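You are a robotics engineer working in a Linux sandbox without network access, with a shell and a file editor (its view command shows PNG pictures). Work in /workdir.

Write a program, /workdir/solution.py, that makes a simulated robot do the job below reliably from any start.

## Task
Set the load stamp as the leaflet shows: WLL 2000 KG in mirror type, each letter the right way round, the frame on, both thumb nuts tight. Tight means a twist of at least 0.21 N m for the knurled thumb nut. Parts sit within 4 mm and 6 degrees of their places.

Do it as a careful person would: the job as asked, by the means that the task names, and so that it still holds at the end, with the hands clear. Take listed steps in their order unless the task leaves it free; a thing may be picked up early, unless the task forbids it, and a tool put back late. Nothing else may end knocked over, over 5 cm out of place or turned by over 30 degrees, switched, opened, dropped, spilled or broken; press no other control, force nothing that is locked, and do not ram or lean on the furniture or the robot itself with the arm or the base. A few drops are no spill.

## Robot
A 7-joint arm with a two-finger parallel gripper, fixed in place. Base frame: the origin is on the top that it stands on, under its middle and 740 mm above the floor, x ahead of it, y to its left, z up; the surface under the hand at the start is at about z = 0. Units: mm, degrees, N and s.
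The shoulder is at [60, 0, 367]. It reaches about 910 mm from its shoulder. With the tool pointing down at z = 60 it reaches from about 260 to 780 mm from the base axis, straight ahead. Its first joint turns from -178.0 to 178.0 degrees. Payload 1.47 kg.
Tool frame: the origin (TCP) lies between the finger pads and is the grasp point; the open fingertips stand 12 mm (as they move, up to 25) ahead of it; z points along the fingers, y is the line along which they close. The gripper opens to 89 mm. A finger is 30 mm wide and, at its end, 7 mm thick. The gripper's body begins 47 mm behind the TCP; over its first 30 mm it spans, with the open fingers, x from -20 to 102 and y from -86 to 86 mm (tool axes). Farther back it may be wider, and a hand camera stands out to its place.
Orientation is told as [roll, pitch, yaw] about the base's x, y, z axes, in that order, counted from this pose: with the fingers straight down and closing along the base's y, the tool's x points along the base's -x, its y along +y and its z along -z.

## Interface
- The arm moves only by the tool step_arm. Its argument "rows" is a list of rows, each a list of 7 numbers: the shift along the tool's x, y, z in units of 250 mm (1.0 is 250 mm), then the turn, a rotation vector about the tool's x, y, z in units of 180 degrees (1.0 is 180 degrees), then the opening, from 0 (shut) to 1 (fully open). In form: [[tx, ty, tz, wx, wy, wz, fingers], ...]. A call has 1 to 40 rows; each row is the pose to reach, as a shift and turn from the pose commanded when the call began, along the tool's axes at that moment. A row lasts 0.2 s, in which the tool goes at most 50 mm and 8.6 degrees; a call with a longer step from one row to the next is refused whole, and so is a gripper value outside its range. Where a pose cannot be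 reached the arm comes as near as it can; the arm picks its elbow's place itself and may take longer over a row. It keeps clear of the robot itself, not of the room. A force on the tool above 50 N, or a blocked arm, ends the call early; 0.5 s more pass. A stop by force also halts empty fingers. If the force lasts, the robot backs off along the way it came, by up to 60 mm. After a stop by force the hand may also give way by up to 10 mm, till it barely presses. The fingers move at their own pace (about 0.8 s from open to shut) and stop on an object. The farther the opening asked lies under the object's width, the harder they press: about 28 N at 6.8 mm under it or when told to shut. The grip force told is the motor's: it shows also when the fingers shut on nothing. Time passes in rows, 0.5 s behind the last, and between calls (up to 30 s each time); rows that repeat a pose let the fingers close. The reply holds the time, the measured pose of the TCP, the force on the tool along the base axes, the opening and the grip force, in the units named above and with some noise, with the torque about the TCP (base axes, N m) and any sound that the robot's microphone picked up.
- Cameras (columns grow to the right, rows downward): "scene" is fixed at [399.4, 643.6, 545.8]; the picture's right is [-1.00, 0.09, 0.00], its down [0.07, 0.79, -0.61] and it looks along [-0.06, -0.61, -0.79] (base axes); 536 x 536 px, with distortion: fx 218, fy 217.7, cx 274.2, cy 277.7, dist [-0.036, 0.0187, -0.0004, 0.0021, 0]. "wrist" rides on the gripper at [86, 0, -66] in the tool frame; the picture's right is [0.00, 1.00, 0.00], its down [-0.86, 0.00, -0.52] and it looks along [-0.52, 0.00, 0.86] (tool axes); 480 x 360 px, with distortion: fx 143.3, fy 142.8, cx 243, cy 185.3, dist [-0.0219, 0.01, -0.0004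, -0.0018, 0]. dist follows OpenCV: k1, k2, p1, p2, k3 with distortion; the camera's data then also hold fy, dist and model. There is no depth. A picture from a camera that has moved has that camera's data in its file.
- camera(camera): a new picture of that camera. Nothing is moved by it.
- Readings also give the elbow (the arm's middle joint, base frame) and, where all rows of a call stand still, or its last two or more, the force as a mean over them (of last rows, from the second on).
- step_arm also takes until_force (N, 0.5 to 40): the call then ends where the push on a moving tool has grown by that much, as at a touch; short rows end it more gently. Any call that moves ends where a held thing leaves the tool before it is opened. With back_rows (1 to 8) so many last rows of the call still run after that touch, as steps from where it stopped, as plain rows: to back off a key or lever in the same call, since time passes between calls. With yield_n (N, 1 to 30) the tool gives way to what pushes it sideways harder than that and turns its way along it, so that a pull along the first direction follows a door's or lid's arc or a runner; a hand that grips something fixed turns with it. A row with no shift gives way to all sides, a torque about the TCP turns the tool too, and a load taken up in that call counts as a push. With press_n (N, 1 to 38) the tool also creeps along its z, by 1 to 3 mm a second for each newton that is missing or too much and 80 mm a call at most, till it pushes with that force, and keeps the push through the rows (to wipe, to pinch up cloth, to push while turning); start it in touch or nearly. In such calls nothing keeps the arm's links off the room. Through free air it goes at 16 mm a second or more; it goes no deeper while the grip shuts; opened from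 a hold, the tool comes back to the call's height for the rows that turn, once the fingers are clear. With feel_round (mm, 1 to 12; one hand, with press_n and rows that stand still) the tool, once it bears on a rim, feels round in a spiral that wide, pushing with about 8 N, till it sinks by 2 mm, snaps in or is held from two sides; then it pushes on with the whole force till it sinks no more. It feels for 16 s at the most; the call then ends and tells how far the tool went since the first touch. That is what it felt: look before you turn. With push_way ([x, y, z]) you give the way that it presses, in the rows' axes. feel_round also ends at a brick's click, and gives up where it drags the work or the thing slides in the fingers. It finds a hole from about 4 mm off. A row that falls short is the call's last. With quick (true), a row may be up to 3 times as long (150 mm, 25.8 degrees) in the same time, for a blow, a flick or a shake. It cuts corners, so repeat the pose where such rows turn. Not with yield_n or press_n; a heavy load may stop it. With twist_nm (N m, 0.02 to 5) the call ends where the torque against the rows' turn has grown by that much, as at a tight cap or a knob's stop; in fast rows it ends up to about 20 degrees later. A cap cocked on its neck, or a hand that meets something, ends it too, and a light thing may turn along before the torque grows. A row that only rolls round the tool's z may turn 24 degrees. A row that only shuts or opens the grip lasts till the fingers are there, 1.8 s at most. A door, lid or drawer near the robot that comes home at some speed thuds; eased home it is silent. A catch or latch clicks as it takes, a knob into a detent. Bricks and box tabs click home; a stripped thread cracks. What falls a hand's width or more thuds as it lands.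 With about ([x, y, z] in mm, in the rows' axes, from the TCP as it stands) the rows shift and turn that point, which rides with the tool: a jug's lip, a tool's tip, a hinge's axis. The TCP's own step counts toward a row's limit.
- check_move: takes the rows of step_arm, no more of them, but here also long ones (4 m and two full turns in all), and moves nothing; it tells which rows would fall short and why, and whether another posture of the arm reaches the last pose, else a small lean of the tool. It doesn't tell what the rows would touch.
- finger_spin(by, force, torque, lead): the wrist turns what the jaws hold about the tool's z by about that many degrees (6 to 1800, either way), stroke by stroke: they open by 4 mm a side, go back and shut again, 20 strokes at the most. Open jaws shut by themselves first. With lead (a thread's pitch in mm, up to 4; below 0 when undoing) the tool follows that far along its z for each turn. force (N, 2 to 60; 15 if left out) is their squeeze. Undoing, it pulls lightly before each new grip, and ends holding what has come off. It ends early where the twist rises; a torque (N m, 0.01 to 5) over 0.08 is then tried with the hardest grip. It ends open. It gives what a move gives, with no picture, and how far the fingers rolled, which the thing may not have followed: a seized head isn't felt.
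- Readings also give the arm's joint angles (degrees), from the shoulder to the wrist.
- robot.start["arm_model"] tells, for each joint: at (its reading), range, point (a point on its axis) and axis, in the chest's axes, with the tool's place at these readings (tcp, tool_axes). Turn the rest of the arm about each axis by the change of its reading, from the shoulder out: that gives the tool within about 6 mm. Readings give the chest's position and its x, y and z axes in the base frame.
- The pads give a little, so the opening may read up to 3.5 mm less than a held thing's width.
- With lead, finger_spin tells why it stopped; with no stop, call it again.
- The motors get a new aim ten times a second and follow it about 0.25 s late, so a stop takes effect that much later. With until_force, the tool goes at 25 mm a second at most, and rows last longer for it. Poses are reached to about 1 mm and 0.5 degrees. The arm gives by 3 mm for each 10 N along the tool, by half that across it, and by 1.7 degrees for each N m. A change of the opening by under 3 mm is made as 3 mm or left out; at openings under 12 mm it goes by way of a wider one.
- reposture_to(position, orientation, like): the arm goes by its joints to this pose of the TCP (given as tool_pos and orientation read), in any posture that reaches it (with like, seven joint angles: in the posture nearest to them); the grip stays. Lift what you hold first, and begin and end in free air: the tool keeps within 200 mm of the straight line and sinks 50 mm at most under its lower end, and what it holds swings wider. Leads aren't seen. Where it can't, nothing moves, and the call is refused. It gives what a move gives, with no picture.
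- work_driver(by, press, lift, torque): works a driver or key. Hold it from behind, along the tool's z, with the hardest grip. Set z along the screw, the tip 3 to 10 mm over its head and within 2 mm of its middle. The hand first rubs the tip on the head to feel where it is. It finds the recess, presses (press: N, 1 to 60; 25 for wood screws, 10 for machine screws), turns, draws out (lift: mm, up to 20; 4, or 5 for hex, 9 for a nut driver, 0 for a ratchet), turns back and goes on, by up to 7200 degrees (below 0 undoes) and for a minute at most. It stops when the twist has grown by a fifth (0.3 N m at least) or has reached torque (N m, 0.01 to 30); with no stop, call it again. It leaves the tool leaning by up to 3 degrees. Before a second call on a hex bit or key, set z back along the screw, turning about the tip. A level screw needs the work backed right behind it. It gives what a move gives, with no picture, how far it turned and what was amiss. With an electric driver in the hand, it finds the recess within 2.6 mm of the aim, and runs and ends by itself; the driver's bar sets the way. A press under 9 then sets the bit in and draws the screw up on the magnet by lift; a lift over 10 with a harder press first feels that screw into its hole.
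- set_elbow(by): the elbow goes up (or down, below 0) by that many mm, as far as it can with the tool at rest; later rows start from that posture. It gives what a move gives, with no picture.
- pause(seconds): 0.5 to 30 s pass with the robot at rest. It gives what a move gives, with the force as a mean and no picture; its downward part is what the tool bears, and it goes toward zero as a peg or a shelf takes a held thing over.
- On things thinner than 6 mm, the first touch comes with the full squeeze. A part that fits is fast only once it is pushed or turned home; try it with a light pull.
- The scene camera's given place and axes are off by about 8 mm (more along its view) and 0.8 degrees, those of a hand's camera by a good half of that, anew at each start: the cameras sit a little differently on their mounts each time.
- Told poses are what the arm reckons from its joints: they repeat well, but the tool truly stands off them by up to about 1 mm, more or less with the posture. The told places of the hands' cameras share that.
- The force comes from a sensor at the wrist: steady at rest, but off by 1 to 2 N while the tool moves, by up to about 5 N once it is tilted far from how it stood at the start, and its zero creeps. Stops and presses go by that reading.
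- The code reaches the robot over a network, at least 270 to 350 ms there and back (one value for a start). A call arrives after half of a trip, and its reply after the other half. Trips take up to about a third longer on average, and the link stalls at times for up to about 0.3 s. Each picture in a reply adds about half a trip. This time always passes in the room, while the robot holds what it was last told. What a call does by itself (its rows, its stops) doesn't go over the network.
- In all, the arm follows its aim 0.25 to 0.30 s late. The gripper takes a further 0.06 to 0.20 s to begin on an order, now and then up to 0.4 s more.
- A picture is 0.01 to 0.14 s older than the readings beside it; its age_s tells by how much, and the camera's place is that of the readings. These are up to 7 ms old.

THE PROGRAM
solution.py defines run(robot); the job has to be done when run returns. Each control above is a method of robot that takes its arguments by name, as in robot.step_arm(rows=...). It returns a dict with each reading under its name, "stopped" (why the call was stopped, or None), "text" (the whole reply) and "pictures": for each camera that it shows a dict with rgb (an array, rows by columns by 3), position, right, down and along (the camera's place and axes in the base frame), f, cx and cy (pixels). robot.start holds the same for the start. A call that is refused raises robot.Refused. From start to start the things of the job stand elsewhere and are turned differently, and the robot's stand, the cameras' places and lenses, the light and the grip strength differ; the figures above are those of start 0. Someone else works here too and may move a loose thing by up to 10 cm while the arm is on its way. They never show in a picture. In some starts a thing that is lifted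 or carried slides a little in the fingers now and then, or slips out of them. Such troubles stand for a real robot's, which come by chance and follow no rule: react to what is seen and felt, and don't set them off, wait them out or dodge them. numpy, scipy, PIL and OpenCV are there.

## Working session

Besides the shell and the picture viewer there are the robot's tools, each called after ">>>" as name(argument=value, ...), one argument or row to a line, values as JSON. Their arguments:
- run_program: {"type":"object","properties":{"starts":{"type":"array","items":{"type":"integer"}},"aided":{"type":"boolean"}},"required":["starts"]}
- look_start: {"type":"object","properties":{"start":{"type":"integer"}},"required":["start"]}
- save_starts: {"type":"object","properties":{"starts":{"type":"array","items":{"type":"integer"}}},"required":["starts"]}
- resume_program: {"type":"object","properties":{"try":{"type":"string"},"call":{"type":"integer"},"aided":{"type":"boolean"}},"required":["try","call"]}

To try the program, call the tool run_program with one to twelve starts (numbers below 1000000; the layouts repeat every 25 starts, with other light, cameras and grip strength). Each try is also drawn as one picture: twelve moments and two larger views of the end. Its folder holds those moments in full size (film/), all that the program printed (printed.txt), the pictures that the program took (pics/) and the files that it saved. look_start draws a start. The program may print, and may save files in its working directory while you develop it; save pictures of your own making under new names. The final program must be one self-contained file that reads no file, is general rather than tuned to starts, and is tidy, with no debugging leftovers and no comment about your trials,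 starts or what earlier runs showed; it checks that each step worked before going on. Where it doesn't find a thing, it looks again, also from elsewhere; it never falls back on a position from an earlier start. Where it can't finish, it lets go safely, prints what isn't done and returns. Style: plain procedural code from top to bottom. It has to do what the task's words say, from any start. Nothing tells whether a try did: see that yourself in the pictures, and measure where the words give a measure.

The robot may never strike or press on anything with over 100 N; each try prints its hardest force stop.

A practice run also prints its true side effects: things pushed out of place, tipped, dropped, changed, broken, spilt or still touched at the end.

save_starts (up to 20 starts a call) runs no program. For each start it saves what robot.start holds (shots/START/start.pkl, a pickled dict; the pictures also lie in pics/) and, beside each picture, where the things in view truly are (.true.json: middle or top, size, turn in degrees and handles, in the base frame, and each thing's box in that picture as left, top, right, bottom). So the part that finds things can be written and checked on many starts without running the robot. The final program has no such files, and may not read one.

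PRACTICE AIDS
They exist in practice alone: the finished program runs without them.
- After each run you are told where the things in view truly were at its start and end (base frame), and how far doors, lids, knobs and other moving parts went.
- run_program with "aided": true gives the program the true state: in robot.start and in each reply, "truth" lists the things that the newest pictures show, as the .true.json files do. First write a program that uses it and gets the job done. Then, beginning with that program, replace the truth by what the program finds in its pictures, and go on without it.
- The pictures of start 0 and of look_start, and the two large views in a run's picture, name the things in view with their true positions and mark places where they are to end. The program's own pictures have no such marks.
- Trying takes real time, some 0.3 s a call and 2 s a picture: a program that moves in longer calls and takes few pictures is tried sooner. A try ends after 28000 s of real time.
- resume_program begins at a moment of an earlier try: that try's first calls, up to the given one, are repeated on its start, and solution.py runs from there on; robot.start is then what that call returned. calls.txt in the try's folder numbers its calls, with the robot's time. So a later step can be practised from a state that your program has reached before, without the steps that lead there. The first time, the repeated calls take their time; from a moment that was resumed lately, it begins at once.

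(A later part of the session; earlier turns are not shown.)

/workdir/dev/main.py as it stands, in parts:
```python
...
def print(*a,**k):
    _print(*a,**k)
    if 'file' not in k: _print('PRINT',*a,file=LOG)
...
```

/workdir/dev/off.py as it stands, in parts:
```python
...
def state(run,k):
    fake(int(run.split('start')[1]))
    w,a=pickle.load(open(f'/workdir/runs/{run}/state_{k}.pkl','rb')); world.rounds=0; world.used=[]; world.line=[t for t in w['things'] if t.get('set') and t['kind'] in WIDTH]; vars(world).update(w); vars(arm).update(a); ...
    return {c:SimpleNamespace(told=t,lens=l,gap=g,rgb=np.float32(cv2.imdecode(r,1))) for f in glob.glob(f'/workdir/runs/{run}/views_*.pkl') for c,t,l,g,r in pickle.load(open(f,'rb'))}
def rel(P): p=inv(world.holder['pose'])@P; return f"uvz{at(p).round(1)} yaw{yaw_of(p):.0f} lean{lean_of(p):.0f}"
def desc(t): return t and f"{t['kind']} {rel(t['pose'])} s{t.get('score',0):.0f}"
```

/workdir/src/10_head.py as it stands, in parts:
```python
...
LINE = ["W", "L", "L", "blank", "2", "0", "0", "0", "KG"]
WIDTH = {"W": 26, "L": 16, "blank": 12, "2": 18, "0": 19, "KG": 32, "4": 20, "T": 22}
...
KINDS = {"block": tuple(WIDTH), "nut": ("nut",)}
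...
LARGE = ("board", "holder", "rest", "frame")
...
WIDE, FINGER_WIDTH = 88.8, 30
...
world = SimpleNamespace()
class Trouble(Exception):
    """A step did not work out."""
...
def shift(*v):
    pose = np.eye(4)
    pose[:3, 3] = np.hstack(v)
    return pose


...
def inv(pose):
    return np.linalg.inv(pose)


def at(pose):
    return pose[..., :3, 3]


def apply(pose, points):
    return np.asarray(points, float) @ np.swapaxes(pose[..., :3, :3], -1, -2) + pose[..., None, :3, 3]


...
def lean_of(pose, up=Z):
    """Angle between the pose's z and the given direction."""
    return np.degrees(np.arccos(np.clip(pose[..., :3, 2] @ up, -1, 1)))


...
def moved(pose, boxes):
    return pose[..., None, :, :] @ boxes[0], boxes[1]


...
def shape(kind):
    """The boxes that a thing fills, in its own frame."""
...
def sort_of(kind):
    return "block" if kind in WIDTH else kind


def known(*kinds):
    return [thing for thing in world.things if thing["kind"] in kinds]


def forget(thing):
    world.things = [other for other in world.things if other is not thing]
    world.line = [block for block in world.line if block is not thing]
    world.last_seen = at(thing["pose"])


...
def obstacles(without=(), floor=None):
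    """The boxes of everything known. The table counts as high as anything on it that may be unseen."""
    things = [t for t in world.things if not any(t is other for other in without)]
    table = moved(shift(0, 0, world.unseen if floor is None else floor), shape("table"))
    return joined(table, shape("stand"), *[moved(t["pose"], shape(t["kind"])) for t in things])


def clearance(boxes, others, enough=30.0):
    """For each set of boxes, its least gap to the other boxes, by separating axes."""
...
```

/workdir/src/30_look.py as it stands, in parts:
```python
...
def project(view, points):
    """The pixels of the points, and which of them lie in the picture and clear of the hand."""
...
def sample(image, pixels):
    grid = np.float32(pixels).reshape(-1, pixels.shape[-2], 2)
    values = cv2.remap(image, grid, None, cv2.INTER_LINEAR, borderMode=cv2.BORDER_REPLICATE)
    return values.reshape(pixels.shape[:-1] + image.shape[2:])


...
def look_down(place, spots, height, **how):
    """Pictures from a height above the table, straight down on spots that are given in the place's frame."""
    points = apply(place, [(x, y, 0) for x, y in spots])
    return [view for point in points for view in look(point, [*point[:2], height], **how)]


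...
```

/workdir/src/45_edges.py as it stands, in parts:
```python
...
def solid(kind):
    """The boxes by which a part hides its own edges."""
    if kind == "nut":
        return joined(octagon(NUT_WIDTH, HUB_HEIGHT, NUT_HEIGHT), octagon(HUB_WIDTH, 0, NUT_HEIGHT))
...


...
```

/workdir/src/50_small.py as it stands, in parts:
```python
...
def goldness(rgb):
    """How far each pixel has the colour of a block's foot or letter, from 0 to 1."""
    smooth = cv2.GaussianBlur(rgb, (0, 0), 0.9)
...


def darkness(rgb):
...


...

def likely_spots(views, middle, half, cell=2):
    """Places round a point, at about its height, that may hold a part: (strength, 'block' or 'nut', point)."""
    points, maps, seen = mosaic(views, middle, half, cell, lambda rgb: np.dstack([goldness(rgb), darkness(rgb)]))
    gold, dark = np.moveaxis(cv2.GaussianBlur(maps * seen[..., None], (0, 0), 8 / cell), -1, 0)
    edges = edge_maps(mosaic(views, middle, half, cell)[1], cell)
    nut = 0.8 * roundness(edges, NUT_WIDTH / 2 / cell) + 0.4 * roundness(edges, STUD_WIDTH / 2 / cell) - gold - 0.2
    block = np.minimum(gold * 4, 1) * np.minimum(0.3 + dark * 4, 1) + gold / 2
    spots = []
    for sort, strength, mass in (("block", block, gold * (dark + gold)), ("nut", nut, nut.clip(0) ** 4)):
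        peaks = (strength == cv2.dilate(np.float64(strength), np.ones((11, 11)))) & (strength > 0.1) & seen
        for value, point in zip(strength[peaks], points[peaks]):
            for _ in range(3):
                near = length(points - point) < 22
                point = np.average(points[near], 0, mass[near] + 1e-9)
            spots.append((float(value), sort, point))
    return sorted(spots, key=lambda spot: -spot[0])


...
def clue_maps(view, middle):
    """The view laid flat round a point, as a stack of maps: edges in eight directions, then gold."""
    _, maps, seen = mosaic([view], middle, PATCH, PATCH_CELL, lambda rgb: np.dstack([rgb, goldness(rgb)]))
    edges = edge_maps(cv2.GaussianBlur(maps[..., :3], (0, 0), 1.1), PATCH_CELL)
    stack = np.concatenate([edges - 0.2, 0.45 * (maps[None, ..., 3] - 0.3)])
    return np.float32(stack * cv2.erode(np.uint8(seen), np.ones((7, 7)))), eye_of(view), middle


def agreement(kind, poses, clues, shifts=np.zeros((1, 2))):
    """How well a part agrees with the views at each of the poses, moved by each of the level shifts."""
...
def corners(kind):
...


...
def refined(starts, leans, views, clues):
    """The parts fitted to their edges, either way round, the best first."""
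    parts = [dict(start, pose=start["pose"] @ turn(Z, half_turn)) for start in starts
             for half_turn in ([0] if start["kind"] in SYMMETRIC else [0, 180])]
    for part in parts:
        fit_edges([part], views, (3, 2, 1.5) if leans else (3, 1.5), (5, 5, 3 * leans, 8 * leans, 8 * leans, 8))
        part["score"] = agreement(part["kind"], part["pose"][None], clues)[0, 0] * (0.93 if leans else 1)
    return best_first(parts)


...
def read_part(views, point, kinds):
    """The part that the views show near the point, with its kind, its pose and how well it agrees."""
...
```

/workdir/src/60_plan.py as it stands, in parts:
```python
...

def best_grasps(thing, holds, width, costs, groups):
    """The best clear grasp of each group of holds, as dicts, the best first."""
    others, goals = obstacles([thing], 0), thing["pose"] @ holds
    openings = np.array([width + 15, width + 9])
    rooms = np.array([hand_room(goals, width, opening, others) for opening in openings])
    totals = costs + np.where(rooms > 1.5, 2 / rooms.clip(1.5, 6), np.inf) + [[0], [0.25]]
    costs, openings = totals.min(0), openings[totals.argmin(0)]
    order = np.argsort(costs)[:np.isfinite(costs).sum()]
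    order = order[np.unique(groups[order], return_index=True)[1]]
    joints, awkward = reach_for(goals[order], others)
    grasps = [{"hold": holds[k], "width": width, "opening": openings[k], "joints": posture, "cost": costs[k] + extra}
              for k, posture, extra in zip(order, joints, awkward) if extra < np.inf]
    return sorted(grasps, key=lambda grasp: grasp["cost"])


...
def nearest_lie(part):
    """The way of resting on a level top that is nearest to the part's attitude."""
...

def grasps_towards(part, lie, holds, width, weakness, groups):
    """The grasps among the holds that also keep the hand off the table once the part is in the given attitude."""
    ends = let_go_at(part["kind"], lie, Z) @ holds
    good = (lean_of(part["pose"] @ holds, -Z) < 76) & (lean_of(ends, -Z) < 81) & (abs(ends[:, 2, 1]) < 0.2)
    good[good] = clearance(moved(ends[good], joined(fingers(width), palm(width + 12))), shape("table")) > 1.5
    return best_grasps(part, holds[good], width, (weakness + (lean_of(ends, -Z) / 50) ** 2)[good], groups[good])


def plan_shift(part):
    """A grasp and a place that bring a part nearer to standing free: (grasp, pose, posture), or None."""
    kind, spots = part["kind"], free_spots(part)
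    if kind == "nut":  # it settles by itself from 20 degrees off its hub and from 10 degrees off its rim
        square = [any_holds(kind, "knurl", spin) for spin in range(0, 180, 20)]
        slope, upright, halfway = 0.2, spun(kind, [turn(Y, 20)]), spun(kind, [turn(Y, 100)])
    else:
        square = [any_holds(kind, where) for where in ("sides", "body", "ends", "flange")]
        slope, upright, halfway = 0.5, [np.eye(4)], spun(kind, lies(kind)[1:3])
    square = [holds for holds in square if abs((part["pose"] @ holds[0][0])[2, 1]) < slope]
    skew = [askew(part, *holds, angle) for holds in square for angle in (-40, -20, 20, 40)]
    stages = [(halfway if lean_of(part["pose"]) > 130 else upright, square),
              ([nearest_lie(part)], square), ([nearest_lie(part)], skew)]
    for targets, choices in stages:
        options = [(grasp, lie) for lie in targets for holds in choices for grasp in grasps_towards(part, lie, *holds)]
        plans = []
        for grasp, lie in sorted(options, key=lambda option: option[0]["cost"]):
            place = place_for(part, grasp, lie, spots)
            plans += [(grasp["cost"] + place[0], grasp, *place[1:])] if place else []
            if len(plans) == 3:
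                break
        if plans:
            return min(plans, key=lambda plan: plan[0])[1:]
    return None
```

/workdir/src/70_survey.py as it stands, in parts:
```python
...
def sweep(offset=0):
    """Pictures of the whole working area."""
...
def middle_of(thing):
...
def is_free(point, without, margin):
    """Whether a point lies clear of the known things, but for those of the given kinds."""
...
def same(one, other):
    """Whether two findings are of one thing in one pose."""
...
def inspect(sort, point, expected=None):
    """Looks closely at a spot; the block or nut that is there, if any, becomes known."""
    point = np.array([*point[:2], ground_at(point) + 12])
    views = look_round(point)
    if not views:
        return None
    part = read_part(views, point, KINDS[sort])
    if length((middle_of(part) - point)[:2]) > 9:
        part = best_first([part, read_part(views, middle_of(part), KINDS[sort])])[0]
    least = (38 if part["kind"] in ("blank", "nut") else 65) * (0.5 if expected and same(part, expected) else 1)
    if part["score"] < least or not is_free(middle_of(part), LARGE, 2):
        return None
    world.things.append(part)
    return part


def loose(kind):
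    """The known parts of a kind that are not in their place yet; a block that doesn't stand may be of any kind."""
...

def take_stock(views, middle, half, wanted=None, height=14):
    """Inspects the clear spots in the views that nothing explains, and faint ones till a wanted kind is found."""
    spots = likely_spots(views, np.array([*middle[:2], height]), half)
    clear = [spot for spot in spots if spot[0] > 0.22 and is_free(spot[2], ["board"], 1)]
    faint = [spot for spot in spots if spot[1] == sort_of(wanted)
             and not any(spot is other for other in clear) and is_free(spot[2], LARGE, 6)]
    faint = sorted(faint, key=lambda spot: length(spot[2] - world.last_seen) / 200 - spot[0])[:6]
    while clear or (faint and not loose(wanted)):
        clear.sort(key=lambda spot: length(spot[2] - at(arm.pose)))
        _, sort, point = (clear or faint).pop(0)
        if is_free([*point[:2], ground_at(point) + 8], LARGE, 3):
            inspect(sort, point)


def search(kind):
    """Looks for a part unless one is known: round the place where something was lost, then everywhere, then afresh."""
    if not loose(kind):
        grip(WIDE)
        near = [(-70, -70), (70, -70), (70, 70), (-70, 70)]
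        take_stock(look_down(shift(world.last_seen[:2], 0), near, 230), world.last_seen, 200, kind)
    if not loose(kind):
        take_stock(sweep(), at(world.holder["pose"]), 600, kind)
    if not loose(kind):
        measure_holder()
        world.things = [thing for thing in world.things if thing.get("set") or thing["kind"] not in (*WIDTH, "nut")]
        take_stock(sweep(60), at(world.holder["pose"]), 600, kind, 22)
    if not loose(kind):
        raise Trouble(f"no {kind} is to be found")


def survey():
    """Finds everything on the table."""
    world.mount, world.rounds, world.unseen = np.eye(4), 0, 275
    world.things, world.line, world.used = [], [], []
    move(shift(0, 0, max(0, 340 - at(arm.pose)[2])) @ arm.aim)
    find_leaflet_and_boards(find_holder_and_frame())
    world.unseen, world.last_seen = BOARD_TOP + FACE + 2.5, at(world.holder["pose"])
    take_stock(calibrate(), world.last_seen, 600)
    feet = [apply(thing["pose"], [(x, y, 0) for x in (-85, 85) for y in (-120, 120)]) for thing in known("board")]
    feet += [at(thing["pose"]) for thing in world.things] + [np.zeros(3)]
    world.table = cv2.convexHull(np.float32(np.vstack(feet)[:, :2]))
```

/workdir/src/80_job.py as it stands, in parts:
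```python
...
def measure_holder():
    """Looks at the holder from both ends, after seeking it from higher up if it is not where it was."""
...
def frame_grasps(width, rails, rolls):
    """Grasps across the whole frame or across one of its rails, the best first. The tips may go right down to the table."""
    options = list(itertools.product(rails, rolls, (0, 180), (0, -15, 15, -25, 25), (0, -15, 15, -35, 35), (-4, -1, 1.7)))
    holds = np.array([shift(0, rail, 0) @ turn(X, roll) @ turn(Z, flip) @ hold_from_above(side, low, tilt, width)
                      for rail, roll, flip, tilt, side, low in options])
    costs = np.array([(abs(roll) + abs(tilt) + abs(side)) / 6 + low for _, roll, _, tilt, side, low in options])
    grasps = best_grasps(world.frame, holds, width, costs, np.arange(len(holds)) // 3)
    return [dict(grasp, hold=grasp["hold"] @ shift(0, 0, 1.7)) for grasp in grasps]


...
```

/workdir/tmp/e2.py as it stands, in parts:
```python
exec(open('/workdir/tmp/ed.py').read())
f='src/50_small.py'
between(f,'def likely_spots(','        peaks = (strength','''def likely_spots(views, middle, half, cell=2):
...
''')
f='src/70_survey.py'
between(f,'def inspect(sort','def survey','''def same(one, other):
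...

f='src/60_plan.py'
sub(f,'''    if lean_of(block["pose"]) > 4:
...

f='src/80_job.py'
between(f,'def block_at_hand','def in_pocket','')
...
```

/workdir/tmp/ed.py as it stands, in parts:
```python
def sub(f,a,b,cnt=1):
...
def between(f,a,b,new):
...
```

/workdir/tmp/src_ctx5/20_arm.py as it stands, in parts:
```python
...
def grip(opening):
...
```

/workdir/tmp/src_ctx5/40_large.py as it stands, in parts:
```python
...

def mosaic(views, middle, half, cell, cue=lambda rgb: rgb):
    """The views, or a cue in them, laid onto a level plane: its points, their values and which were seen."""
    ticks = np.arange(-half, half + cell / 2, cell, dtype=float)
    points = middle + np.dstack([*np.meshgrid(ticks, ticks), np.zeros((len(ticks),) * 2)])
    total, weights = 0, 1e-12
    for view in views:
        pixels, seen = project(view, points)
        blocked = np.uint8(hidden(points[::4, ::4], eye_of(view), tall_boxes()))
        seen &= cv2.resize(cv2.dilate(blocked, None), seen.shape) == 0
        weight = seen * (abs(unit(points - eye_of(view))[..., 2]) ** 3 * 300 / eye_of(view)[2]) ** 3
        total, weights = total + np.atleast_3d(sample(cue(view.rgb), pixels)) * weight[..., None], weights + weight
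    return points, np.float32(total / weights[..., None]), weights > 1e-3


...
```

```bash
cd /workdir && cat dev/log.py dev/main.py dev/chaos.py dev/chaos.json dev/off.py tmp/sm.sh tmp/ed.py
```

```text
# ---- dev only: logging
import pickle, time
np.set_printoptions(suppress=True,precision=2,linewidth=170)
KIND={'letter w block':'W','letter l block':'L','blank block':'blank','figure two block':'2','zero block':'0','kilogram block':'KG','figure four block':'4','letter t block':'T','knurled thumb nut':'nut','clamp frame':'frame','type holder':'holder','frame rest':'rest','type board':'board','leaflet':'leaflet'}
LOG=open('log.txt','w',buffering=1); CALLS=[0]
def log(*a): print(*a,file=LOG)
class Logged:
    def __init__(s,r): s.r=r; s.truth=r.start.get('truth')
    def __getattr__(s,n):
        f=getattr(s.r,n)
        if n in('start','Refused'): return f
        def call(**k):
            import sys
            who=[]; fr=sys._getframe(1)
            while fr and len(who)<4: who.append(fr.f_code.co_name); fr=fr.f_back
            try: r=f(**k)
            except s.r.Refused as e:
                CALLS[0]+=1; log(CALLS[0],n,'REFUSED',e); raise
            CALLS[0]+=1
            a={x:y for x,y in k.items() if x not in('rows','position','orientation','like')}
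            if 'tool_pos' in r:
                H=world.holder['pose'] if hasattr(world,'holder') else np.eye(4)
                P=shift(r['tool_pos']); P[:3,:3]=Rotation.from_euler('xyz',r['orientation'],degrees=True).as_matrix(); P=inv(H)@P
                F=np.array(r.get('mean force',r['wrist_force']))@H[:3,:3]; T=np.array(r['torque'])@H[:3,:3]
                extra=[l for l in r['text'].split('\n') if l.split(':')[0] not in('t','tool_pos','orientation','wrist_force','mean force','torque','opening','grip_force','joint angles','elbow','chest position','chest axes',"joints allow a turn about the tool's z of") and l.strip()]
                log(CALLS[0],f"t{r['t']:.0f}",'<'.join(who[::1][:3]),n if n!='step_arm' else len(k['rows']),a or '','uvz',at(P).round(1),'rpy',Rotation.from_matrix(P[:3,:3]).as_euler('xyz',degrees=True).round(1),'F',F.round(1),'T',T.round(2),'op',r['opening'],'|',' / '.join(extra)[:330])
            else: log(CALLS[0],'<'.join(who[:3]),n,a)
            if r.get('truth'): s.truth=r['truth']
            return r
        return call
def checkpoint(tag):
    pickle.dump((dict(vars(world)),{k:v for k,v in vars(arm).items() if k not in('robot','reply')}),open(f'state_{tag}.pkl','wb')); log('CHECKPOINT',tag,'call',CALLS[0])
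def restore(robot,f):
    w,a=pickle.load(open(f,'rb')); world.rounds=0; world.used=[]; world.line=[t for t in w['things'] if t.get('set') and t['kind'] in WIDTH]; vars(world).update(w); arm.failed=[]; vars(arm).update(a); arm.robot=robot; note(robot.start)
def truth(*ks):
    H=world.holder['pose']
    for t in arm.robot.truth or []:
        if KIND[t['name']] in ks: log('   TRUE',KIND[t['name']],apply(inv(H),[t['centre']])[0].round(1),'yaw',round((t['yaw']-yaw_of(H)+180)%360-180),'tilt',t['tilt'],t['foot_top_z'],{k:v for k,v in t.items() if k not in('name','centre','yaw','tilt','foot_top_z','size','box')} )
_mf=measure_frame
def measure_frame(*a):
    r=_mf(*a); p=inv(world.holder['pose'])@world.frame['pose']; log('  ## frame rpy',Rotation.from_matrix(p[:3,:3]).as_euler('xyz',degrees=True).round(1),'offs',np.round(frame_offsets(),1)); truth('frame'); return r
_insp=inspect
def inspect(s,p,e=None):
    r=_insp(s,p,e)
    if hasattr(world,'table'):
        H=world.holder['pose']
        for t in arm.robot.truth or []:
            if KIND[t['name']] not in LARGE and length(np.subtract(t['centre'],p)[:2])<25: log('   TRUE',KIND[t['name']],apply(inv(H),[t['centre']])[0].round(1),'yaw',round((t['yaw']-yaw_of(H)+180)%360-180),'tilt',t['tilt'],t['foot_top_z'], 'found mid',r and apply(inv(H),[middle_of(r)])[0].round(1))
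    return r
RESUME=None
try: RESUME=open('/workdir/dev/resume.txt').read().split() or None
except FileNotFoundError: pass
def spy(name,show):
    f=globals()[name]
    def g(*a,**k):
        t0=time.process_time(); r=f(*a,**k); log('  ##',name,show(r,*a,**k),f'{time.process_time()-t0:.1f}s'); return r
    globals()[name]=g
def rel(P): p=inv(world.holder['pose'])@P; return f"uvz{at(p).round(1)} yaw{yaw_of(p):.0f} lean{lean_of(p):.0f}"
def desc(t): return t and f"{t['kind']} {rel(t['pose'])} s{t.get('score',0):.0f}"
spy('inspect',lambda r,s,p,e=None:f"{s} {apply(inv(world.holder['pose']),[p])[0].round()} -> {desc(r)}")
spy('read_part',lambda r,*a:desc(r))
spy('is_there',lambda r,t:f"{desc(t)} {r}")
spy('fit_edges',lambda r,T,V,reaches,*a,**k:f"{r} {len(V)}v "+(desc(T[0]) if T and T[0]['kind']!='holder' else str(at(T[0]['pose']).round(2))+f" {yaw_of(T[0]['pose']):.2f}") if T else '')
_fit=fit_edges
def fit_edges(T,*a,**k):
    return (_fit if T and T[0]['kind'] not in WIDTH else _fit.__closure__[0].cell_contents)(T,*a,**k)
_agree=agreement
def agreement(kind,poses,clues,shifts=np.zeros((1,2))):
    r=_agree(kind,poses,clues,shifts)
    if len(shifts)==289: log('  ## agreement',kind,r.max(1).round(),shifts[r[0].argmax()])
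    return r
spy('plan_shift',lambda r,b:f"{desc(b)} -> "+(f"w{r[0]['width']:.0f} cost{r[0]['cost']:.1f} tilt{lean_of(b['pose']@r[0]['hold'],-Z):.0f} to {rel(r[1])} tilt{lean_of(r[1]@r[0]['hold'],-Z):.0f}" if r else 'None'))
spy('setting_grasp',lambda r,b,p:f"{desc(b)} -> "+(f"cost{r['cost']:.1f} side{at(r['hold'])[0]}" if r else 'None'))
spy('holder_stays',lambda r:r); spy('try_travel',lambda r,*a:r) if 0 else 0; spy('feel_into',lambda r,*a:r)
spy('height_over',lambda r,p:f"{r:.1f}")
spy('touch',lambda r,*a,**k:f"{r:.1f}")
_print=print
def print(*a,**k):
    _print(*a,**k)
    if 'file' not in k: _print('PRINT',*a,file=LOG)
_snap=snap; VIEWS=[]
def snap():
    v=_snap(); VIEWS.append((CALLS[0],v.told,v.lens,v.gap,cv2.imencode('.png',v.rgb.astype(np.uint8))[1]))
    if arm.held: truth(arm.held['kind']); log('   HELD',desc(arm.held))
    return v
def insist(name, step, *arguments):
    for attempt in range(10):
        world.attempt=attempt
        try:
            if attempt: let_go()
            step(*arguments); return True
        except Exception as trouble:
            print(f"Trouble in {name}: {trouble}.")
            if not isinstance(trouble,Trouble):
                import traceback; log(traceback.format_exc())
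            if hasattr(world,'holder'): checkpoint(f'T{CALLS[0]}')
            if attempt>=6: return False
def run(robot):
    robot=Logged(robot); first=0
    if RESUME: restore(robot,f'/workdir/runs/{RESUME[0]}/state_{RESUME[1]}.pkl'); first=int(RESUME[-1])
    else: learn_arm(robot); world.lens_in_hand = inv(arm.pose) @ view_of(robot.start["pictures"]["wrist"]).told
    try:
        for k,step in list(enumerate(STEPS))[first:]:
            if k: checkpoint(k)
            log('STEP',k,step[0])
            if not insist(*step): print('GAVE UP'); break
            truth(*KIND.values()) if k in (9,12) and step[0]!='toss' else truth(LINE[k-1] if 0<k<9 else 'frame' if k==10 else 'nut') if k else [log('   KNOWN',desc(t)) for t in world.things]
        else: print('DONE')
        insist('clearing',let_go)
    finally: [pickle.dump(VIEWS[k:k+60],open(f'views_{k}.pkl','wb')) for k in range(0,len(VIEWS),60)]
# ---- dev only: deliberate drops to practise recovery
import json
import os
NUM=int(os.getcwd().split('start')[-1]) if 'start' in os.getcwd() else 0
DROPS=json.load(open('/workdir/dev/chaos.json')).get(str(NUM//1000),{}); RNG=[None]
def fumble(goal,lo):
    k=arm.held['kind']
    if RNG[0] is None: RNG[0]=np.random.default_rng(int(abs(world.mount[0,3])*1e4))
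    rng=RNG[0]
    if DROPS.get(k,0)>0 and rng.random()<DROPS[k]:
        DROPS[k]-=1
        a=rng.uniform(0,2*np.pi); d=rng.uniform(0,lo); p=shift(d*np.cos(a),d*np.sin(a),15)@goal
        if k=='frame' or rng.random()<0.4: p=shift(rng.uniform(0,1)*(at(goal)-at(arm.pose))*[1,1,0]+[0,0,25])@arm.pose
        travel(p)
        arm.opening=arm.width+8; held,arm.held=arm.held,None
        move(shift(*rng.uniform(-12,12,2),0)@p@turn(Z,rng.uniform(-5,5)),pace=6); grip(0); arm.held=held
        raise Trouble(f'CHAOS dropped the {k}')
_carry=carry_over
def carry_over(x,z,yaw=0,joints=None):
    fumble(on_holder(x,z+65)@turn(Z,yaw)@arm.hold,30); return _carry(x,z,yaw,joints)
_lower=lower_frame
def lower_frame():
    fumble(shift(0,0,60)@either_way_round(on_holder(0,FRAME_SEAT))[0]@arm.hold,0); return _lower()
def toss():
    take_part('nut',nut_grasp); log('UPRIGHT NUT TAKEN'); snap(); DROPS['nut']=1
    try: fumble(on_holder(RNG[0].uniform(-140,140) if RNG[0] else 100,90)@turn(Z,over_stud(129,35,arm.hold)[0])@arm.hold,40)
    except Trouble: let_go()
if DROPS.get('toss'): STEPS=STEPS[:1]+[('toss',toss)]*DROPS['toss']
{"1":{"toss":8},"2":{"W":1,"L":2,"blank":1,"2":1,"0":2,"KG":1,"nut":2,"frame":1}}
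import glob,pickle,sys,time
sys.path.insert(0,'/workdir/dev')
for f in sorted(glob.glob('/workdir/src/*.py')): exec(compile(open(f).read(),f,'exec'))
from truth import things as true_things
np.set_printoptions(suppress=True,precision=2,linewidth=170)
KIND={'letter w block':'W','letter l block':'L','blank block':'blank','figure two block':'2','zero block':'0','kilogram block':'KG','figure four block':'4','letter t block':'T','knurled thumb nut':'nut','clamp frame':'frame','type holder':'holder','frame rest':'rest','type board':'board','leaflet':'leaflet'}
def from_truth(T):
    out=[]
    for t in T:
        k=KIND[t['name']]; P=flat(*t['centre'][:2],t['yaw'],t['foot_top_z'][0])
        if k=='holder': P=P@shift(0,-49.4,0)
        out.append(dict(kind=k,pose=P,tilt=t['tilt'],true=t))
    H=[t for t in out if t['kind']=='holder'][0]['pose']
    if not any(t['kind']=='leaflet' for t in out): out.append(dict(kind='leaflet',pose=H@shift(20,300,0),tilt=0))
    return out
def fake(i):
    learn_arm(SimpleNamespace(start=pickle.load(open(f'/workdir/shots/{i%25}/start.pkl','rb'))))
DATA={int(f.split('start')[1].split('/')[0]):f for f in sorted(glob.glob('/workdir/runs/01[234]_start*/data.pkl'))}
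def save(f,im): cv2.imwrite(f,np.ascontiguousarray(np.clip(im,0,255).astype(np.uint8)[...,::-1]) if im.ndim==3 else np.clip(im,0,255).astype(np.uint8))
def load(i):
    d=pickle.load(open(DATA[i],'rb')); fake(i)
    V=[SimpleNamespace(**dict(v,rgb=np.float32(v['rgb']))) for v in d['views']]
    world.mount=np.eye(4); world.things=[]; world.unseen=0; world.views=[]
    world.lens_in_hand=inv(V[0].tool)@V[0].told
    T=from_truth(d['truth'])
    return V,T
def tiles(t,k,f='/workdir/tmp/a.png'):
    t=[np.dstack([x]*3) if x.ndim==2 else x for x in t]
    while len(t)%k: t.append(t[0]*0)
    save(f,np.vstack([np.hstack(t[r*k:r*k+k]) for r in range(len(t)//k)]))
def of(T,k): return [t for t in T if t['kind']==k]
def err(P,T,k):
    e=min([inv(t['pose'])@P for t in of(T,k)],key=lambda e:length(at(e)[:2])); return np.r_[at(e)[:2],(yaw_of(e)+90)%180-90].round(1)
def big(i):
    V,T=load(i)
    hi=[v for v in V if v.tag=='high']; mid=[v for v in V if v.tag in('high','mid')]
    c=np.mean([eye_of(v) for v in hi],0)
    _,rgb,seen=mosaic(hi,c*[1,1,0],400,8); ch=chroma(rgb)[seen]; world.wood=np.median(ch[ch[:,1]<np.median(ch[:,1])+0.05],0)
    H,s=match_patches('holder',hi,c,500,22); F,f=match_patches('frame',hi,at(H),400,26,range(0,180,3))
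    y=round(yaw_of(H))
    L,l=match_patches('leaflet',mid,at(H@shift(0,300,0)),160,0,range(y-16,y+17,2))
    B=[match_patches('board',mid,at(H@shift(u,0,0)),160,9,range(y-45,y+46,2))[0] for u in(-300,300)]
    world.things=[dict(kind='holder',pose=H),dict(kind='frame',pose=shift(0,0,21)@F),dict(kind='leaflet',pose=L)]+[dict(kind='board',pose=b) for b in B]
    return V,T
def ready(i):
    V,T=load(i); c=pickle.load(open(f'/workdir/tmp/cal{i}.pkl','rb')); world.mount,world.things,world.wood=c['mount'],c['things'],c['wood']
    for t in T: t['views']=[v for v in V if v.tag==('close',t.get('true',{}).get('name'),tuple(t.get('true',{}).get('centre',())))]
    return V,T
def state(run,k):
    fake(int(run.split('start')[1]))
    w,a=pickle.load(open(f'/workdir/runs/{run}/state_{k}.pkl','rb')); world.rounds=0; world.used=[]; world.line=[t for t in w['things'] if t.get('set') and t['kind'] in WIDTH]; vars(world).update(w); vars(arm).update(a); arm.reply={'opening':arm.opening}
    return {c:SimpleNamespace(told=t,lens=l,gap=g,rgb=np.float32(cv2.imdecode(r,1))) for f in glob.glob(f'/workdir/runs/{run}/views_*.pkl') for c,t,l,g,r in pickle.load(open(f,'rb'))}
def rel(P): p=inv(world.holder['pose'])@P; return f"uvz{at(p).round(1)} yaw{yaw_of(p):.0f} lean{lean_of(p):.0f}"
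def desc(t): return t and f"{t['kind']} {rel(t['pose'])} s{t.get('score',0):.0f}"
#!/bin/bash
# sm.sh run frompattern maxlines [nth]: story of a run
n=$(grep -n "$2" /workdir/runs/$1/log.txt | sed -n "${4:-1}p" | cut -d: -f1)
tail -n +$n /workdir/runs/$1/log.txt | grep "found mid\|## inspect\|## plan_shift\|PRINT\|UPRIGHT\|grip<pick_up.*op 0.0\|## is_there.*False\|## shove" | sed 's/  */ /g; s/\[ /[/g; s/ \]/]/g; s/\. / /g; s/\.\]/]/g; s/ found mid.*//; s/ [0-9.]*s$//; s/PRINT Trouble in [^:]*:/!!/; s/## //; s/uvz//g; s/\.[0-9]//g; s/plan_shift [^>]*>/  shift/' | head -$3
def sub(f,a,b,cnt=1):
    f='/workdir/'+f; s=open(f).read(); assert s.count(a)>=1,(f,a); open(f,'w').write(s.replace(a,b,cnt))
def between(f,a,b,new):
    f='/workdir/'+f; s=open(f).read(); i=s.index(a); j=s.index(b,i) if b else len(s); open(f,'w').write(s[:i]+new+s[j:])
```

```bash
cd /workdir && ls runs | tail -8 && grep -n "PRINT" runs/026_start2020/log.txt | cut -c1-150 | tail -12; ls runs/026_start2020/*.pkl | tr '\n' ' '; tmp/sm.sh 026_start2020 "CHAOS dropped the blank" 60 | cut -c1-140 | tail -45
```

```text
025_start16
025_start17
025_start18
025_start19
026_start1016
026_start1018
026_start2020
026_start2022
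304:PRINT Trouble in setting block 1 (W): CHAOS dropped the W.
591:PRINT Trouble in setting block 2 (L): CHAOS dropped the L.
608:PRINT Trouble in setting block 2 (L): CHAOS dropped the L.
802:PRINT Trouble in setting block 4 (blank): CHAOS dropped the blank.
1146:PRINT Trouble in setting block 4 (blank): no blank is to be found.
1505:PRINT Trouble in setting block 4 (blank): no blank is to be found.
1568:PRINT Trouble in setting block 4 (blank): the fingers cannot get at the L.
1572:PRINT Trouble in setting block 4 (blank): the fingers cannot get at the L.
1576:PRINT Trouble in setting block 4 (blank): the fingers cannot get at the L.
1580:PRINT Trouble in setting block 4 (blank): the fingers cannot get at the L.
1582:PRINT GAVE UP
runs/026_start2020/state_1.pkl runs/026_start2020/state_2.pkl runs/026_start2020/state_3.pkl runs/026_start2020/state_4.pkl runs/026_start2020/state_T1147.pkl runs/026_start2020/state_T1195.pkl runs/026_start2020/state_T1196.pkl runs/026_start2020/state_T1197.pkl runs/026_start2020/state_T1198.pkl runs/026_start2020/state_T233.pkl runs/026_start2020/state_T446.pkl runs/026_start2020/state_T457.pkl runs/026_start2020/state_T586.pkl runs/026_start2020/state_T861.pkl runs/026_start2020/views_0.pkl runs/026_start2020/views_120.pkl runs/026_start2020/views_180.pkl runs/026_start2020/views_240.pkl runs/026_start2020/views_300.pkl runs/026_start2020/views_60.pkl  inspect block [-139 -102 22] -> 2 [-139 -103 0] yaw4 lean0 s180
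 TRUE 0 [-237 -165 15] yaw -23 tilt 0 [0, 31]
 inspect block [-237 -164 22] -> 0 [-236 -164 0] yaw156 lean0 s203
 TRUE 4 [-257 74 24] yaw -3 tilt 0 [9, 40]
 inspect block [-256 75 22] -> 4 [-257 74 9] yaw-3 lean0 s188
 TRUE nut [-136 169 7] yaw -42 tilt 0 [0, 13]
 inspect nut [-134 166 22] -> nut [-135 169 0] yaw172 lean0 s79
 inspect block [127 -236 22] -> None
 TRUE 0 [381 -115 24] yaw 101 tilt 0 [9, 40]
 inspect block [386 -115 22] -> 0 [380 -115 9] yaw101 lean0 s219
 inspect block [124 -193 22] -> None
 inspect block [94 -185 22] -> None
 inspect block [92 -239 22] -> None
 inspect block [-167 -191 22] -> None
 inspect block [376 -191 22] -> None
!! no blank is to be found.
 inspect block [79 -187 14] -> None
 inspect block [-132 -179 14] -> None
 inspect block [383 -147 14] -> None
 inspect block [118 -192 14] -> None
 inspect block [76 -187 14] -> None
 inspect block [-24 207 14] -> None
 inspect block [119 206 14] -> None
 TRUE T [343 26 24] yaw 0 tilt 0 [9, 40]
 inspect block [344 28 22] -> T [343 26 9] yaw0 lean0 s216
 TRUE 0 [381 -115 24] yaw 101 tilt 0 [9, 40]
 inspect block [387 -114 22] -> 0 [380 -115 9] yaw100 lean0 s220
 TRUE 0 [241 -5 24] yaw 56 tilt 0 [9, 40]
 inspect block [242 -6 22] -> 0 [241 -5 9] yaw-123 lean0 s214
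 TRUE nut [40 146 7] yaw -15 tilt 0 [0, 13]
 inspect nut [40 145 22] -> nut [41 147 0] yaw-95 lean0 s77
 TRUE nut [-136 169 7] yaw -42 tilt 0 [0, 13]
 inspect nut [-133 166 22] -> nut [-135 169 0] yaw-98 lean0 s81
 TRUE 4 [-257 74 24] yaw -3 tilt 0 [9, 40]
 inspect block [-256 75 22] -> 4 [-257 74 9] yaw-3 lean0 s184
 TRUE 2 [-140 -104 15] yaw 4 tilt 0 [0, 31]
 inspect block [-139 -102 22] -> 2 [-139 -103 0] yaw4 lean0 s189
 TRUE KG [-50 -96 15] yaw -13 tilt 0 [0, 31]
 inspect block [-49 -96 22] -> KG [-49 -96 0] yaw-13 lean0 s310
 TRUE 0 [-236 -165 15] yaw -23 tilt 0 [0, 31]
 inspect block [-237 -164 22] -> 0 [-236 -164 0] yaw-23 lean0 s208
 inspect block [124 -192 22] -> None
 inspect block [86 -185 22] -> None
 inspect block [126 -234 22] -> None
 inspect block [89 -239 22] -> None
```

```bash
cd /workdir && cat tmp/vw.py tmp/at.sh tmp/ln.sh tmp/m10.py; nproc; free -g; df -h /workdir | tail -1
```

```text
import sys,pickle,numpy as np,cv2
# usage: vw.py run call1 call2 ... (nearest views at/after these calls)
import glob
V=[v for f in glob.glob(f'/workdir/runs/{sys.argv[1]}/views_*.pkl') for v in pickle.load(open(f,'rb'))]
t=[]
for c in map(int,sys.argv[2:]):
    v=min(V,key=lambda v:abs(v[0]-c)); im=cv2.resize(cv2.imdecode(v[4],1)[:260],None,fx=1.4,fy=1.4,interpolation=cv2.INTER_CUBIC)[...,::-1].copy()
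    cv2.putText(im,str(v[0]),(4,16),0,0.6,(0,255,255),1); t.append(im)
while len(t)%2: t.append(t[0]*0)
cv2.imwrite('/workdir/tmp/a.png',np.vstack([np.hstack(t[i:i+2]) for i in range(0,len(t),2)]))
#!/bin/bash
# at.sh run pattern before after [nth] [width]
n=$(grep -n "$2" /workdir/runs/$1/log.txt | sed -n "${5:-1}p" | cut -d: -f1)
/workdir/tmp/ln.sh $1 $((n-$3)) $((n+$4)) ${6:-170} | grep -v "## touch\|CHECKP\|<look\|genexpr><try" | sed 's/ | $//; s/move<//; s/ t[0-9]* / /'
#!/bin/bash
# ln.sh run fromline toline [width]
sed -n "$2,$3p" /workdir/runs/$1/log.txt | grep -v "snap<\|height_over" | sed "s/: the force on the tool.*//; s/, 'push_way[^}]*//; s/reposture_to//; s/try_travel<//; s/'until_force'/uf/; s/  */ /g; s/\[ /[/g; s/ \]/]/g; s/\. / /g; s/\.\]/]/g" | cut -c1-${4:-190}
exec(open('dev/off.py').read())
R=[]
for i in [int(a) for a in sys.argv[2:]]:
    V,T=ready(i); H=world.things[0]['pose']; world.holder=world.things[0]
    S=likely_spots([v for v in V if v.tag in('ras','cal','mid')],at(H),560)
    for t in T:
        if t['kind'] in (*WIDTH,'nut') and t['views']:
            nut=t['kind']=='nut'
            c=np.array(t['true']['centre']); s=min([s for s in S if (s[1]=='nut')==nut],key=lambda s:length(s[2][:2]-c[:2])); t0=time.time()
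            b=read_part(t['views'],np.r_[s[2][:2],ground_at(s[2])+12],['nut'] if nut else WIDTH); mid=middle_of(b)
            dy=(yaw_of(b['pose'])-t['true']['yaw']+180)%360-180
            if t['kind'] in('0','blank'): dy=(dy+90)%180-90
            if nut: dy=0
            bad=b['kind']!=t['kind'] or length(mid-c)>2 or abs(lean_of(b['pose'])-t['tilt'])>3 or (t['tilt']<40 and abs(dy)>3)
            R.append((i,t['kind'],t['tilt'],b['score'],0,bad,length(s[2][:2]-c[:2]),time.time()-t0,b))
            if bad or 0<t["tilt"]<80: print('BAD' if bad else '   ',i,t['kind'],t['tilt'],len(t['views']),'spot',round(length(s[2][:2]-c[:2])),'->',b['kind'],round(lean_of(b['pose'])),(mid-c).round(1),round(dy),'score',round(b['score']),flush=True)
print(len(R),'bad',sum(r[5] for r in R),'time',np.mean([r[7] for r in R]).round(1),{k:np.percentile([r[3] for r in R if r[1]==k and not r[2]],[0,50]).round().tolist() for k in (*WIDTH,'nut') if any(r[1]==k and not r[2] for r in R)})
2
               total        used        free      shared  buff/cache   available
Mem:               3           0           3           0           0           3
Swap:              0           0           0
/dev/vda        252G  3.9G   78G   5% /
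```

```bash
cd /workdir && tmp/ln.sh 026_start2020 1505 1572 160 | grep -v "<look\|genexpr><try" ; python3 tmp/vw.py 026_start2020 1152 1155 1158 592
```

```text
PRINT Trouble in setting block 4 (blank): no blank is to be found.
CHECKPOINT T1147 call 1147
1148 t2829 move<rise<let_go 4 uvz [-100.6 -207.9 120.4] rpy [13.3 -15 -57.4] F [-0.3 0.8 0] T [-0.14 0.03 -0.04] op 88.8 | 
 ## read_part T uvz[42.5 -0.2 15] yaw178 lean0 s136 3.2s
 TRUE L [38.6 0.4 30] yaw 0 tilt 0 [15.0, 46.0] found mid [42.5 -0.2 30.3]
 TRUE L [54.6 0.6 30] yaw 0 tilt 0 [15.0, 46.0] found mid [42.5 -0.2 30.3]
 ## inspect block [39 -0 30] -> T uvz[42.5 -0.2 15] yaw178 lean0 s136 3.5s
1162 t2851 move<grip<search 3 uvz [-34.1 51.6 74.6] rpy [0.2 -0.1 -175.7] F [-0.3 0.8 -0.1] T [-0.13 -0.01 0] op 88.8 | 
 ## read_part blank uvz[102.9 -187.9 4.3] yaw-94 lean28 s-5 38.7s
 ## read_part W uvz[102.5 -222.3 13] yaw86 lean90 s1 21.9s
 ## inspect block [115 -190 14] -> None 60.9s
 ## read_part blank uvz[20 1.1 21] yaw-175 lean90 s122 3.1s
 ## read_part blank uvz[20 0.6 21] yaw-176 lean90 s126 4.1s
 TRUE L [38.6 0.4 30] yaw 0 tilt 0 [15.0, 46.0] found mid [9.1 -0.2 21]
 TRUE blank [10.5 1.3 24] yaw 74 tilt 94 [14.0, 35.0] found mid [9.1 -0.2 21]
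 ## inspect block [24 2 14] -> blank uvz[20 0.6 21] yaw-176 lean90 s126 7.5s
 ## plan_shift blank uvz[20 0.6 21] yaw-176 lean90 s126 -> None 1.2s
PRINT Trouble in setting block 4 (blank): the fingers cannot get at the L.
CHECKPOINT T1195 call 1195
1196 t2944 move<rise<let_go 5 uvz [132.9 15.2 119.8] rpy [-0.1 0 -25.7] F [-0.4 0.5 0] T [-0.08 -0.02 0] op 88.8 | 
 ## plan_shift blank uvz[20 0.6 21] yaw-176 lean90 s126 -> None 1.2s
PRINT Trouble in setting block 4 (blank): the fingers cannot get at the L.
```

View /workdir/tmp/a.png

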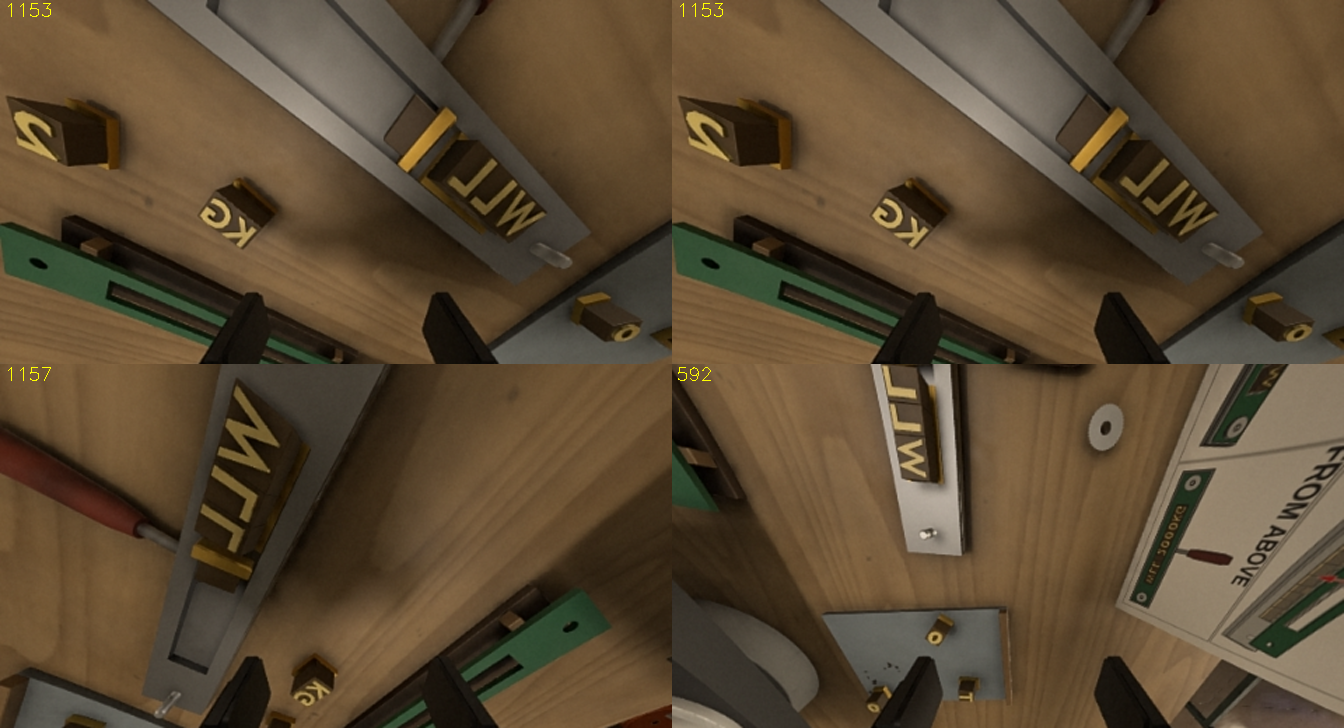

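```bash
cd /workdir && cp -r src tmp/src_ctx6 && cat > tmp/e70.py <<'EOF'
exec(open('/workdir/tmp/ed.py').read())
# cues take the view
sub('src/40_large.py','cue=lambda rgb: rgb):','cue=lambda view: view.rgb):')
sub('src/40_large.py','sample(cue(view.rgb), pixels)','sample(cue(view), pixels)')
sub('src/50_small.py','''def likely_spots(views, middle, half, cell=2):
    """Places round a point, at about its height, that may hold a part: (strength, 'block' or 'nut', point)."""
    points, maps, seen = mosaic(views, middle, half, cell, lambda rgb: np.dstack([goldness(rgb), darkness(rgb)]))
''','''def block_cues(view):
    """The gold and the dark in a picture that no known block explains."""
    mask = np.ones(view.rgb.shape[:2], np.float32)
    for block in known(*WIDTH):
        pixels, seen = project(view, apply(block["pose"], corners(block["kind"])))
        if seen.any():
            cv2.fillConvexPoly(mask, cv2.convexHull(np.int32(pixels.round())), 0)
    return np.dstack([goldness(view.rgb), darkness(view.rgb)]) * cv2.erode(mask, None)[..., None]


def likely_spots(views, middle, half, cell=2):
    """Places round a point, at about its height, that may hold a part: (strength, 'block' or 'nut', point)."""
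    points, maps, seen = mosaic(views, middle, half, cell, block_cues)
''')
sub('src/50_small.py','lambda rgb: np.dstack([rgb, goldness(rgb)]))','lambda view: np.dstack([view.rgb, goldness(view.rgb)]))')
sub('src/50_small.py','''    """The parts fitted to their edges, either way round, the best first."""''','''    """The parts fitted to their edges, either way round, the best first. One that runs into a known part counts less."""''')
sub('src/50_small.py','''        part["score"] = agreement(part["kind"], part["pose"][None], clues)[0, 0] * (0.93 if leans else 1)
''','''        room = clearance(moved(part["pose"], solid(part["kind"])), obstacles(known(*LARGE), -50))[0]
        weight = np.interp(room, (-6, -2), (0.5, 1)) * (0.93 if leans else 1)
        part["score"] = agreement(part["kind"], part["pose"][None], clues)[0, 0] * weight
''')
# search by counts
sub('src/70_survey.py','''def take_stock(views''','''def lacking(kind):
    """Whether no loose part of the kind is known, or one of its sort has gone missing."""
    return not loose(kind) or len(known(*KINDS[sort_of(kind)])) < world.count[sort_of(kind)]


def take_stock(views''')
sub('src/70_survey.py','while clear or (faint and not loose(wanted)):','while clear or (faint and lacking(wanted)):')
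between('src/70_survey.py','def search(kind):','def survey():','''def search(kind):
    """Looks for a part that is lacking: round the place where something was lost, then everywhere, then afresh."""
    if lacking(kind):
        grip(WIDE)
        near = [(-70, -70), (70, -70), (70, 70), (-70, 70)]
        take_stock(look_down(shift(world.last_seen[:2], 0), near, 230), world.last_seen, 200, kind)
    if lacking(kind):
        take_stock(sweep(), at(world.holder["pose"]), 600, kind)
    if not loose(kind):
        measure_holder()
        world.things = [thing for thing in world.things if thing.get("set") or thing["kind"] not in (*WIDTH, "nut")]
        take_stock(sweep(60), at(world.holder["pose"]), 600, kind, 22)
    world.count[sort_of(kind)] = len(known(*KINDS[sort_of(kind)]))
    if not loose(kind):
        raise Trouble(f"no {kind} is to be found")


''')
sub('src/70_survey.py','world.things, world.line, world.used = [], [], []','world.things, world.line, world.used, world.count = [], [], [], {"block": len(LINE), "nut": 2}')
sub('src/70_survey.py','''    least = (38 if part["kind"] in ("blank", "nut") else 65) * (0.5 if expected and same(part, expected) else 1)
''','''    least = 38 if part["kind"] in ("blank", "nut") else 65
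    least *= 0.5 if expected and same(part, expected) else 0.8 if world.attempt > 1 else 1
''')
EOF
python3 tmp/e70.py; for r in runs/02[3-6]*; do grep -B3 "## inspect nut.*None" $r/log.txt | grep "read_part\|TRUE" | sed 's/  */ /g' | cut -c1-90; done | awk '{print}' | head -70
```

```text
 TRUE nut [129.6 0. 34. ] yaw -159 tilt 0 [27.0, 41.0] found mid None
 TRUE nut [129.6 0. 34. ] yaw -159 tilt 0 [27.0, 41.0] found mid None
 TRUE nut [129.6 0. 34. ] yaw -159 tilt 0 [27.0, 41.0] found mid None
 TRUE nut [129.6 0. 34. ] yaw -159 tilt 0 [27.0, 41.0] found mid None
 TRUE nut [129.6 0. 34. ] yaw -159 tilt 0 [27.0, 41.0] found mid None
 ## read_part nut uvz[ 41.3 -97.4 12.9] yaw80 lean90 s35 0.4s
 TRUE nut [ 41.5 -90.9 14. ] yaw 170 tilt 90 [-6.0, 34.0] found mid Nonegrep: runs/023_start9/log.txt: No such file or directory
```

```bash
cd /workdir && cat > tmp/e71.py <<'EOF'
exec(open('/workdir/tmp/ed.py').read())
sub('src/60_plan.py','''def best_grasps(thing, holds, width, costs, groups):
    """The best clear grasp of each group of holds, as dicts, the best first."""
    others, goals = obstacles([thing], 0), thing["pose"] @ holds
''','''def best_grasps(thing, holds, width, costs, groups, sink=0.0):
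    """The best clear grasp of each group of holds, as dicts, the best first. The fingers may go lower by sink."""
    others, goals = moved(shift(0, 0, -sink), obstacles([thing], 0)), thing["pose"] @ holds
''')
sub('src/60_plan.py','def grasps_towards(part, lie, holds, width, weakness, groups):','def grasps_towards(part, lie, sink, holds, width, weakness, groups):')
sub('src/60_plan.py','(weakness + (lean_of(ends, -Z) / 50) ** 2)[good], groups[good])','(weakness + (lean_of(ends, -Z) / 50) ** 2)[good], groups[good], sink)')
sub('src/60_plan.py','''    stages = [(halfway if lean_of(part["pose"]) > 130 else upright, square),
              ([nearest_lie(part)], square), ([nearest_lie(part)], skew)]
    for targets, choices in stages:
        options = [(grasp, lie) for lie in targets for holds in choices for grasp in grasps_towards(part, lie, *holds)]
''','''    as_it_is = [nearest_lie(part)]
    stages = [(halfway if lean_of(part["pose"]) > 130 else upright, square, 0),
              (as_it_is, square, 0), (as_it_is, square, 2), (as_it_is, skew, 0)]
    for targets, choices, sink in stages:
        options = [(grasp, lie) for lie in targets for holds in choices for grasp in grasps_towards(part, lie, sink, *holds)]
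''')
sub('src/80_job.py','(0, -15, 15, -35, 35), (-4, -1, 1.7)))','(0, -15, 15, -35, 35), (-5.7, -2.7, 0)))')
sub('src/80_job.py','''    grasps = best_grasps(world.frame, holds, width, costs, np.arange(len(holds)) // 3)
    return [dict(grasp, hold=grasp["hold"] @ shift(0, 0, 1.7)) for grasp in grasps]
''','''    return best_grasps(world.frame, holds, width, costs, np.arange(len(holds)) // 3, sink=1.7)
''')
EOF
python3 tmp/e71.py; cat > tmp/p1.py <<'EOF'
exec(open('/workdir/dev/off.py').read())
V=state('026_start2020','T1195'); world.attempt=0
b=known('blank')[0]; print(desc(b))
t=time.time(); p=plan_shift(b); print(p and (p[0]['width'],p[0]['cost'],rel(b['pose']@p[0]['hold'])),time.time()-t)
V=state('026_start2020','T1147')
L=world.line[-1]; forget(L)
print(desc(read_part([V[k] for k in sorted(V) if 1148<k<1162],middle_of(L)*[1,1,0]+[0,0,27],KINDS['block'])))
V=state('026_start2020','T586')
ks=[k for k in sorted(V) if k>586][:4]; print(ks)
for s in likely_spots([V[k] for k in ks],np.r_[world.last_seen[:2],14],200): print(round(s[0],2),s[1],apply(inv(world.holder['pose']),[s[2]])[0].round(), is_free(s[2],LARGE,6))
EOF
python3 tmp/p1.py
```

```text
blank uvz[20.   0.6 21. ] yaw-176 lean90 s126
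(22, np.float64(4.434902777726029), 'uvz[-5.9 -1.3 48.2] yaw4 lean180') 0.9991962909698486
L uvz[39.5  0.  15. ] yaw0 lean0 s135
[590, 592, 594, 596]
1.2 block [16.  2. 14.] True
0.67 nut [ 41. 147.  14.] False
0.15 nut [250.  -1.  14.] False
0.14 nut [250.  -1.  14.] False
```

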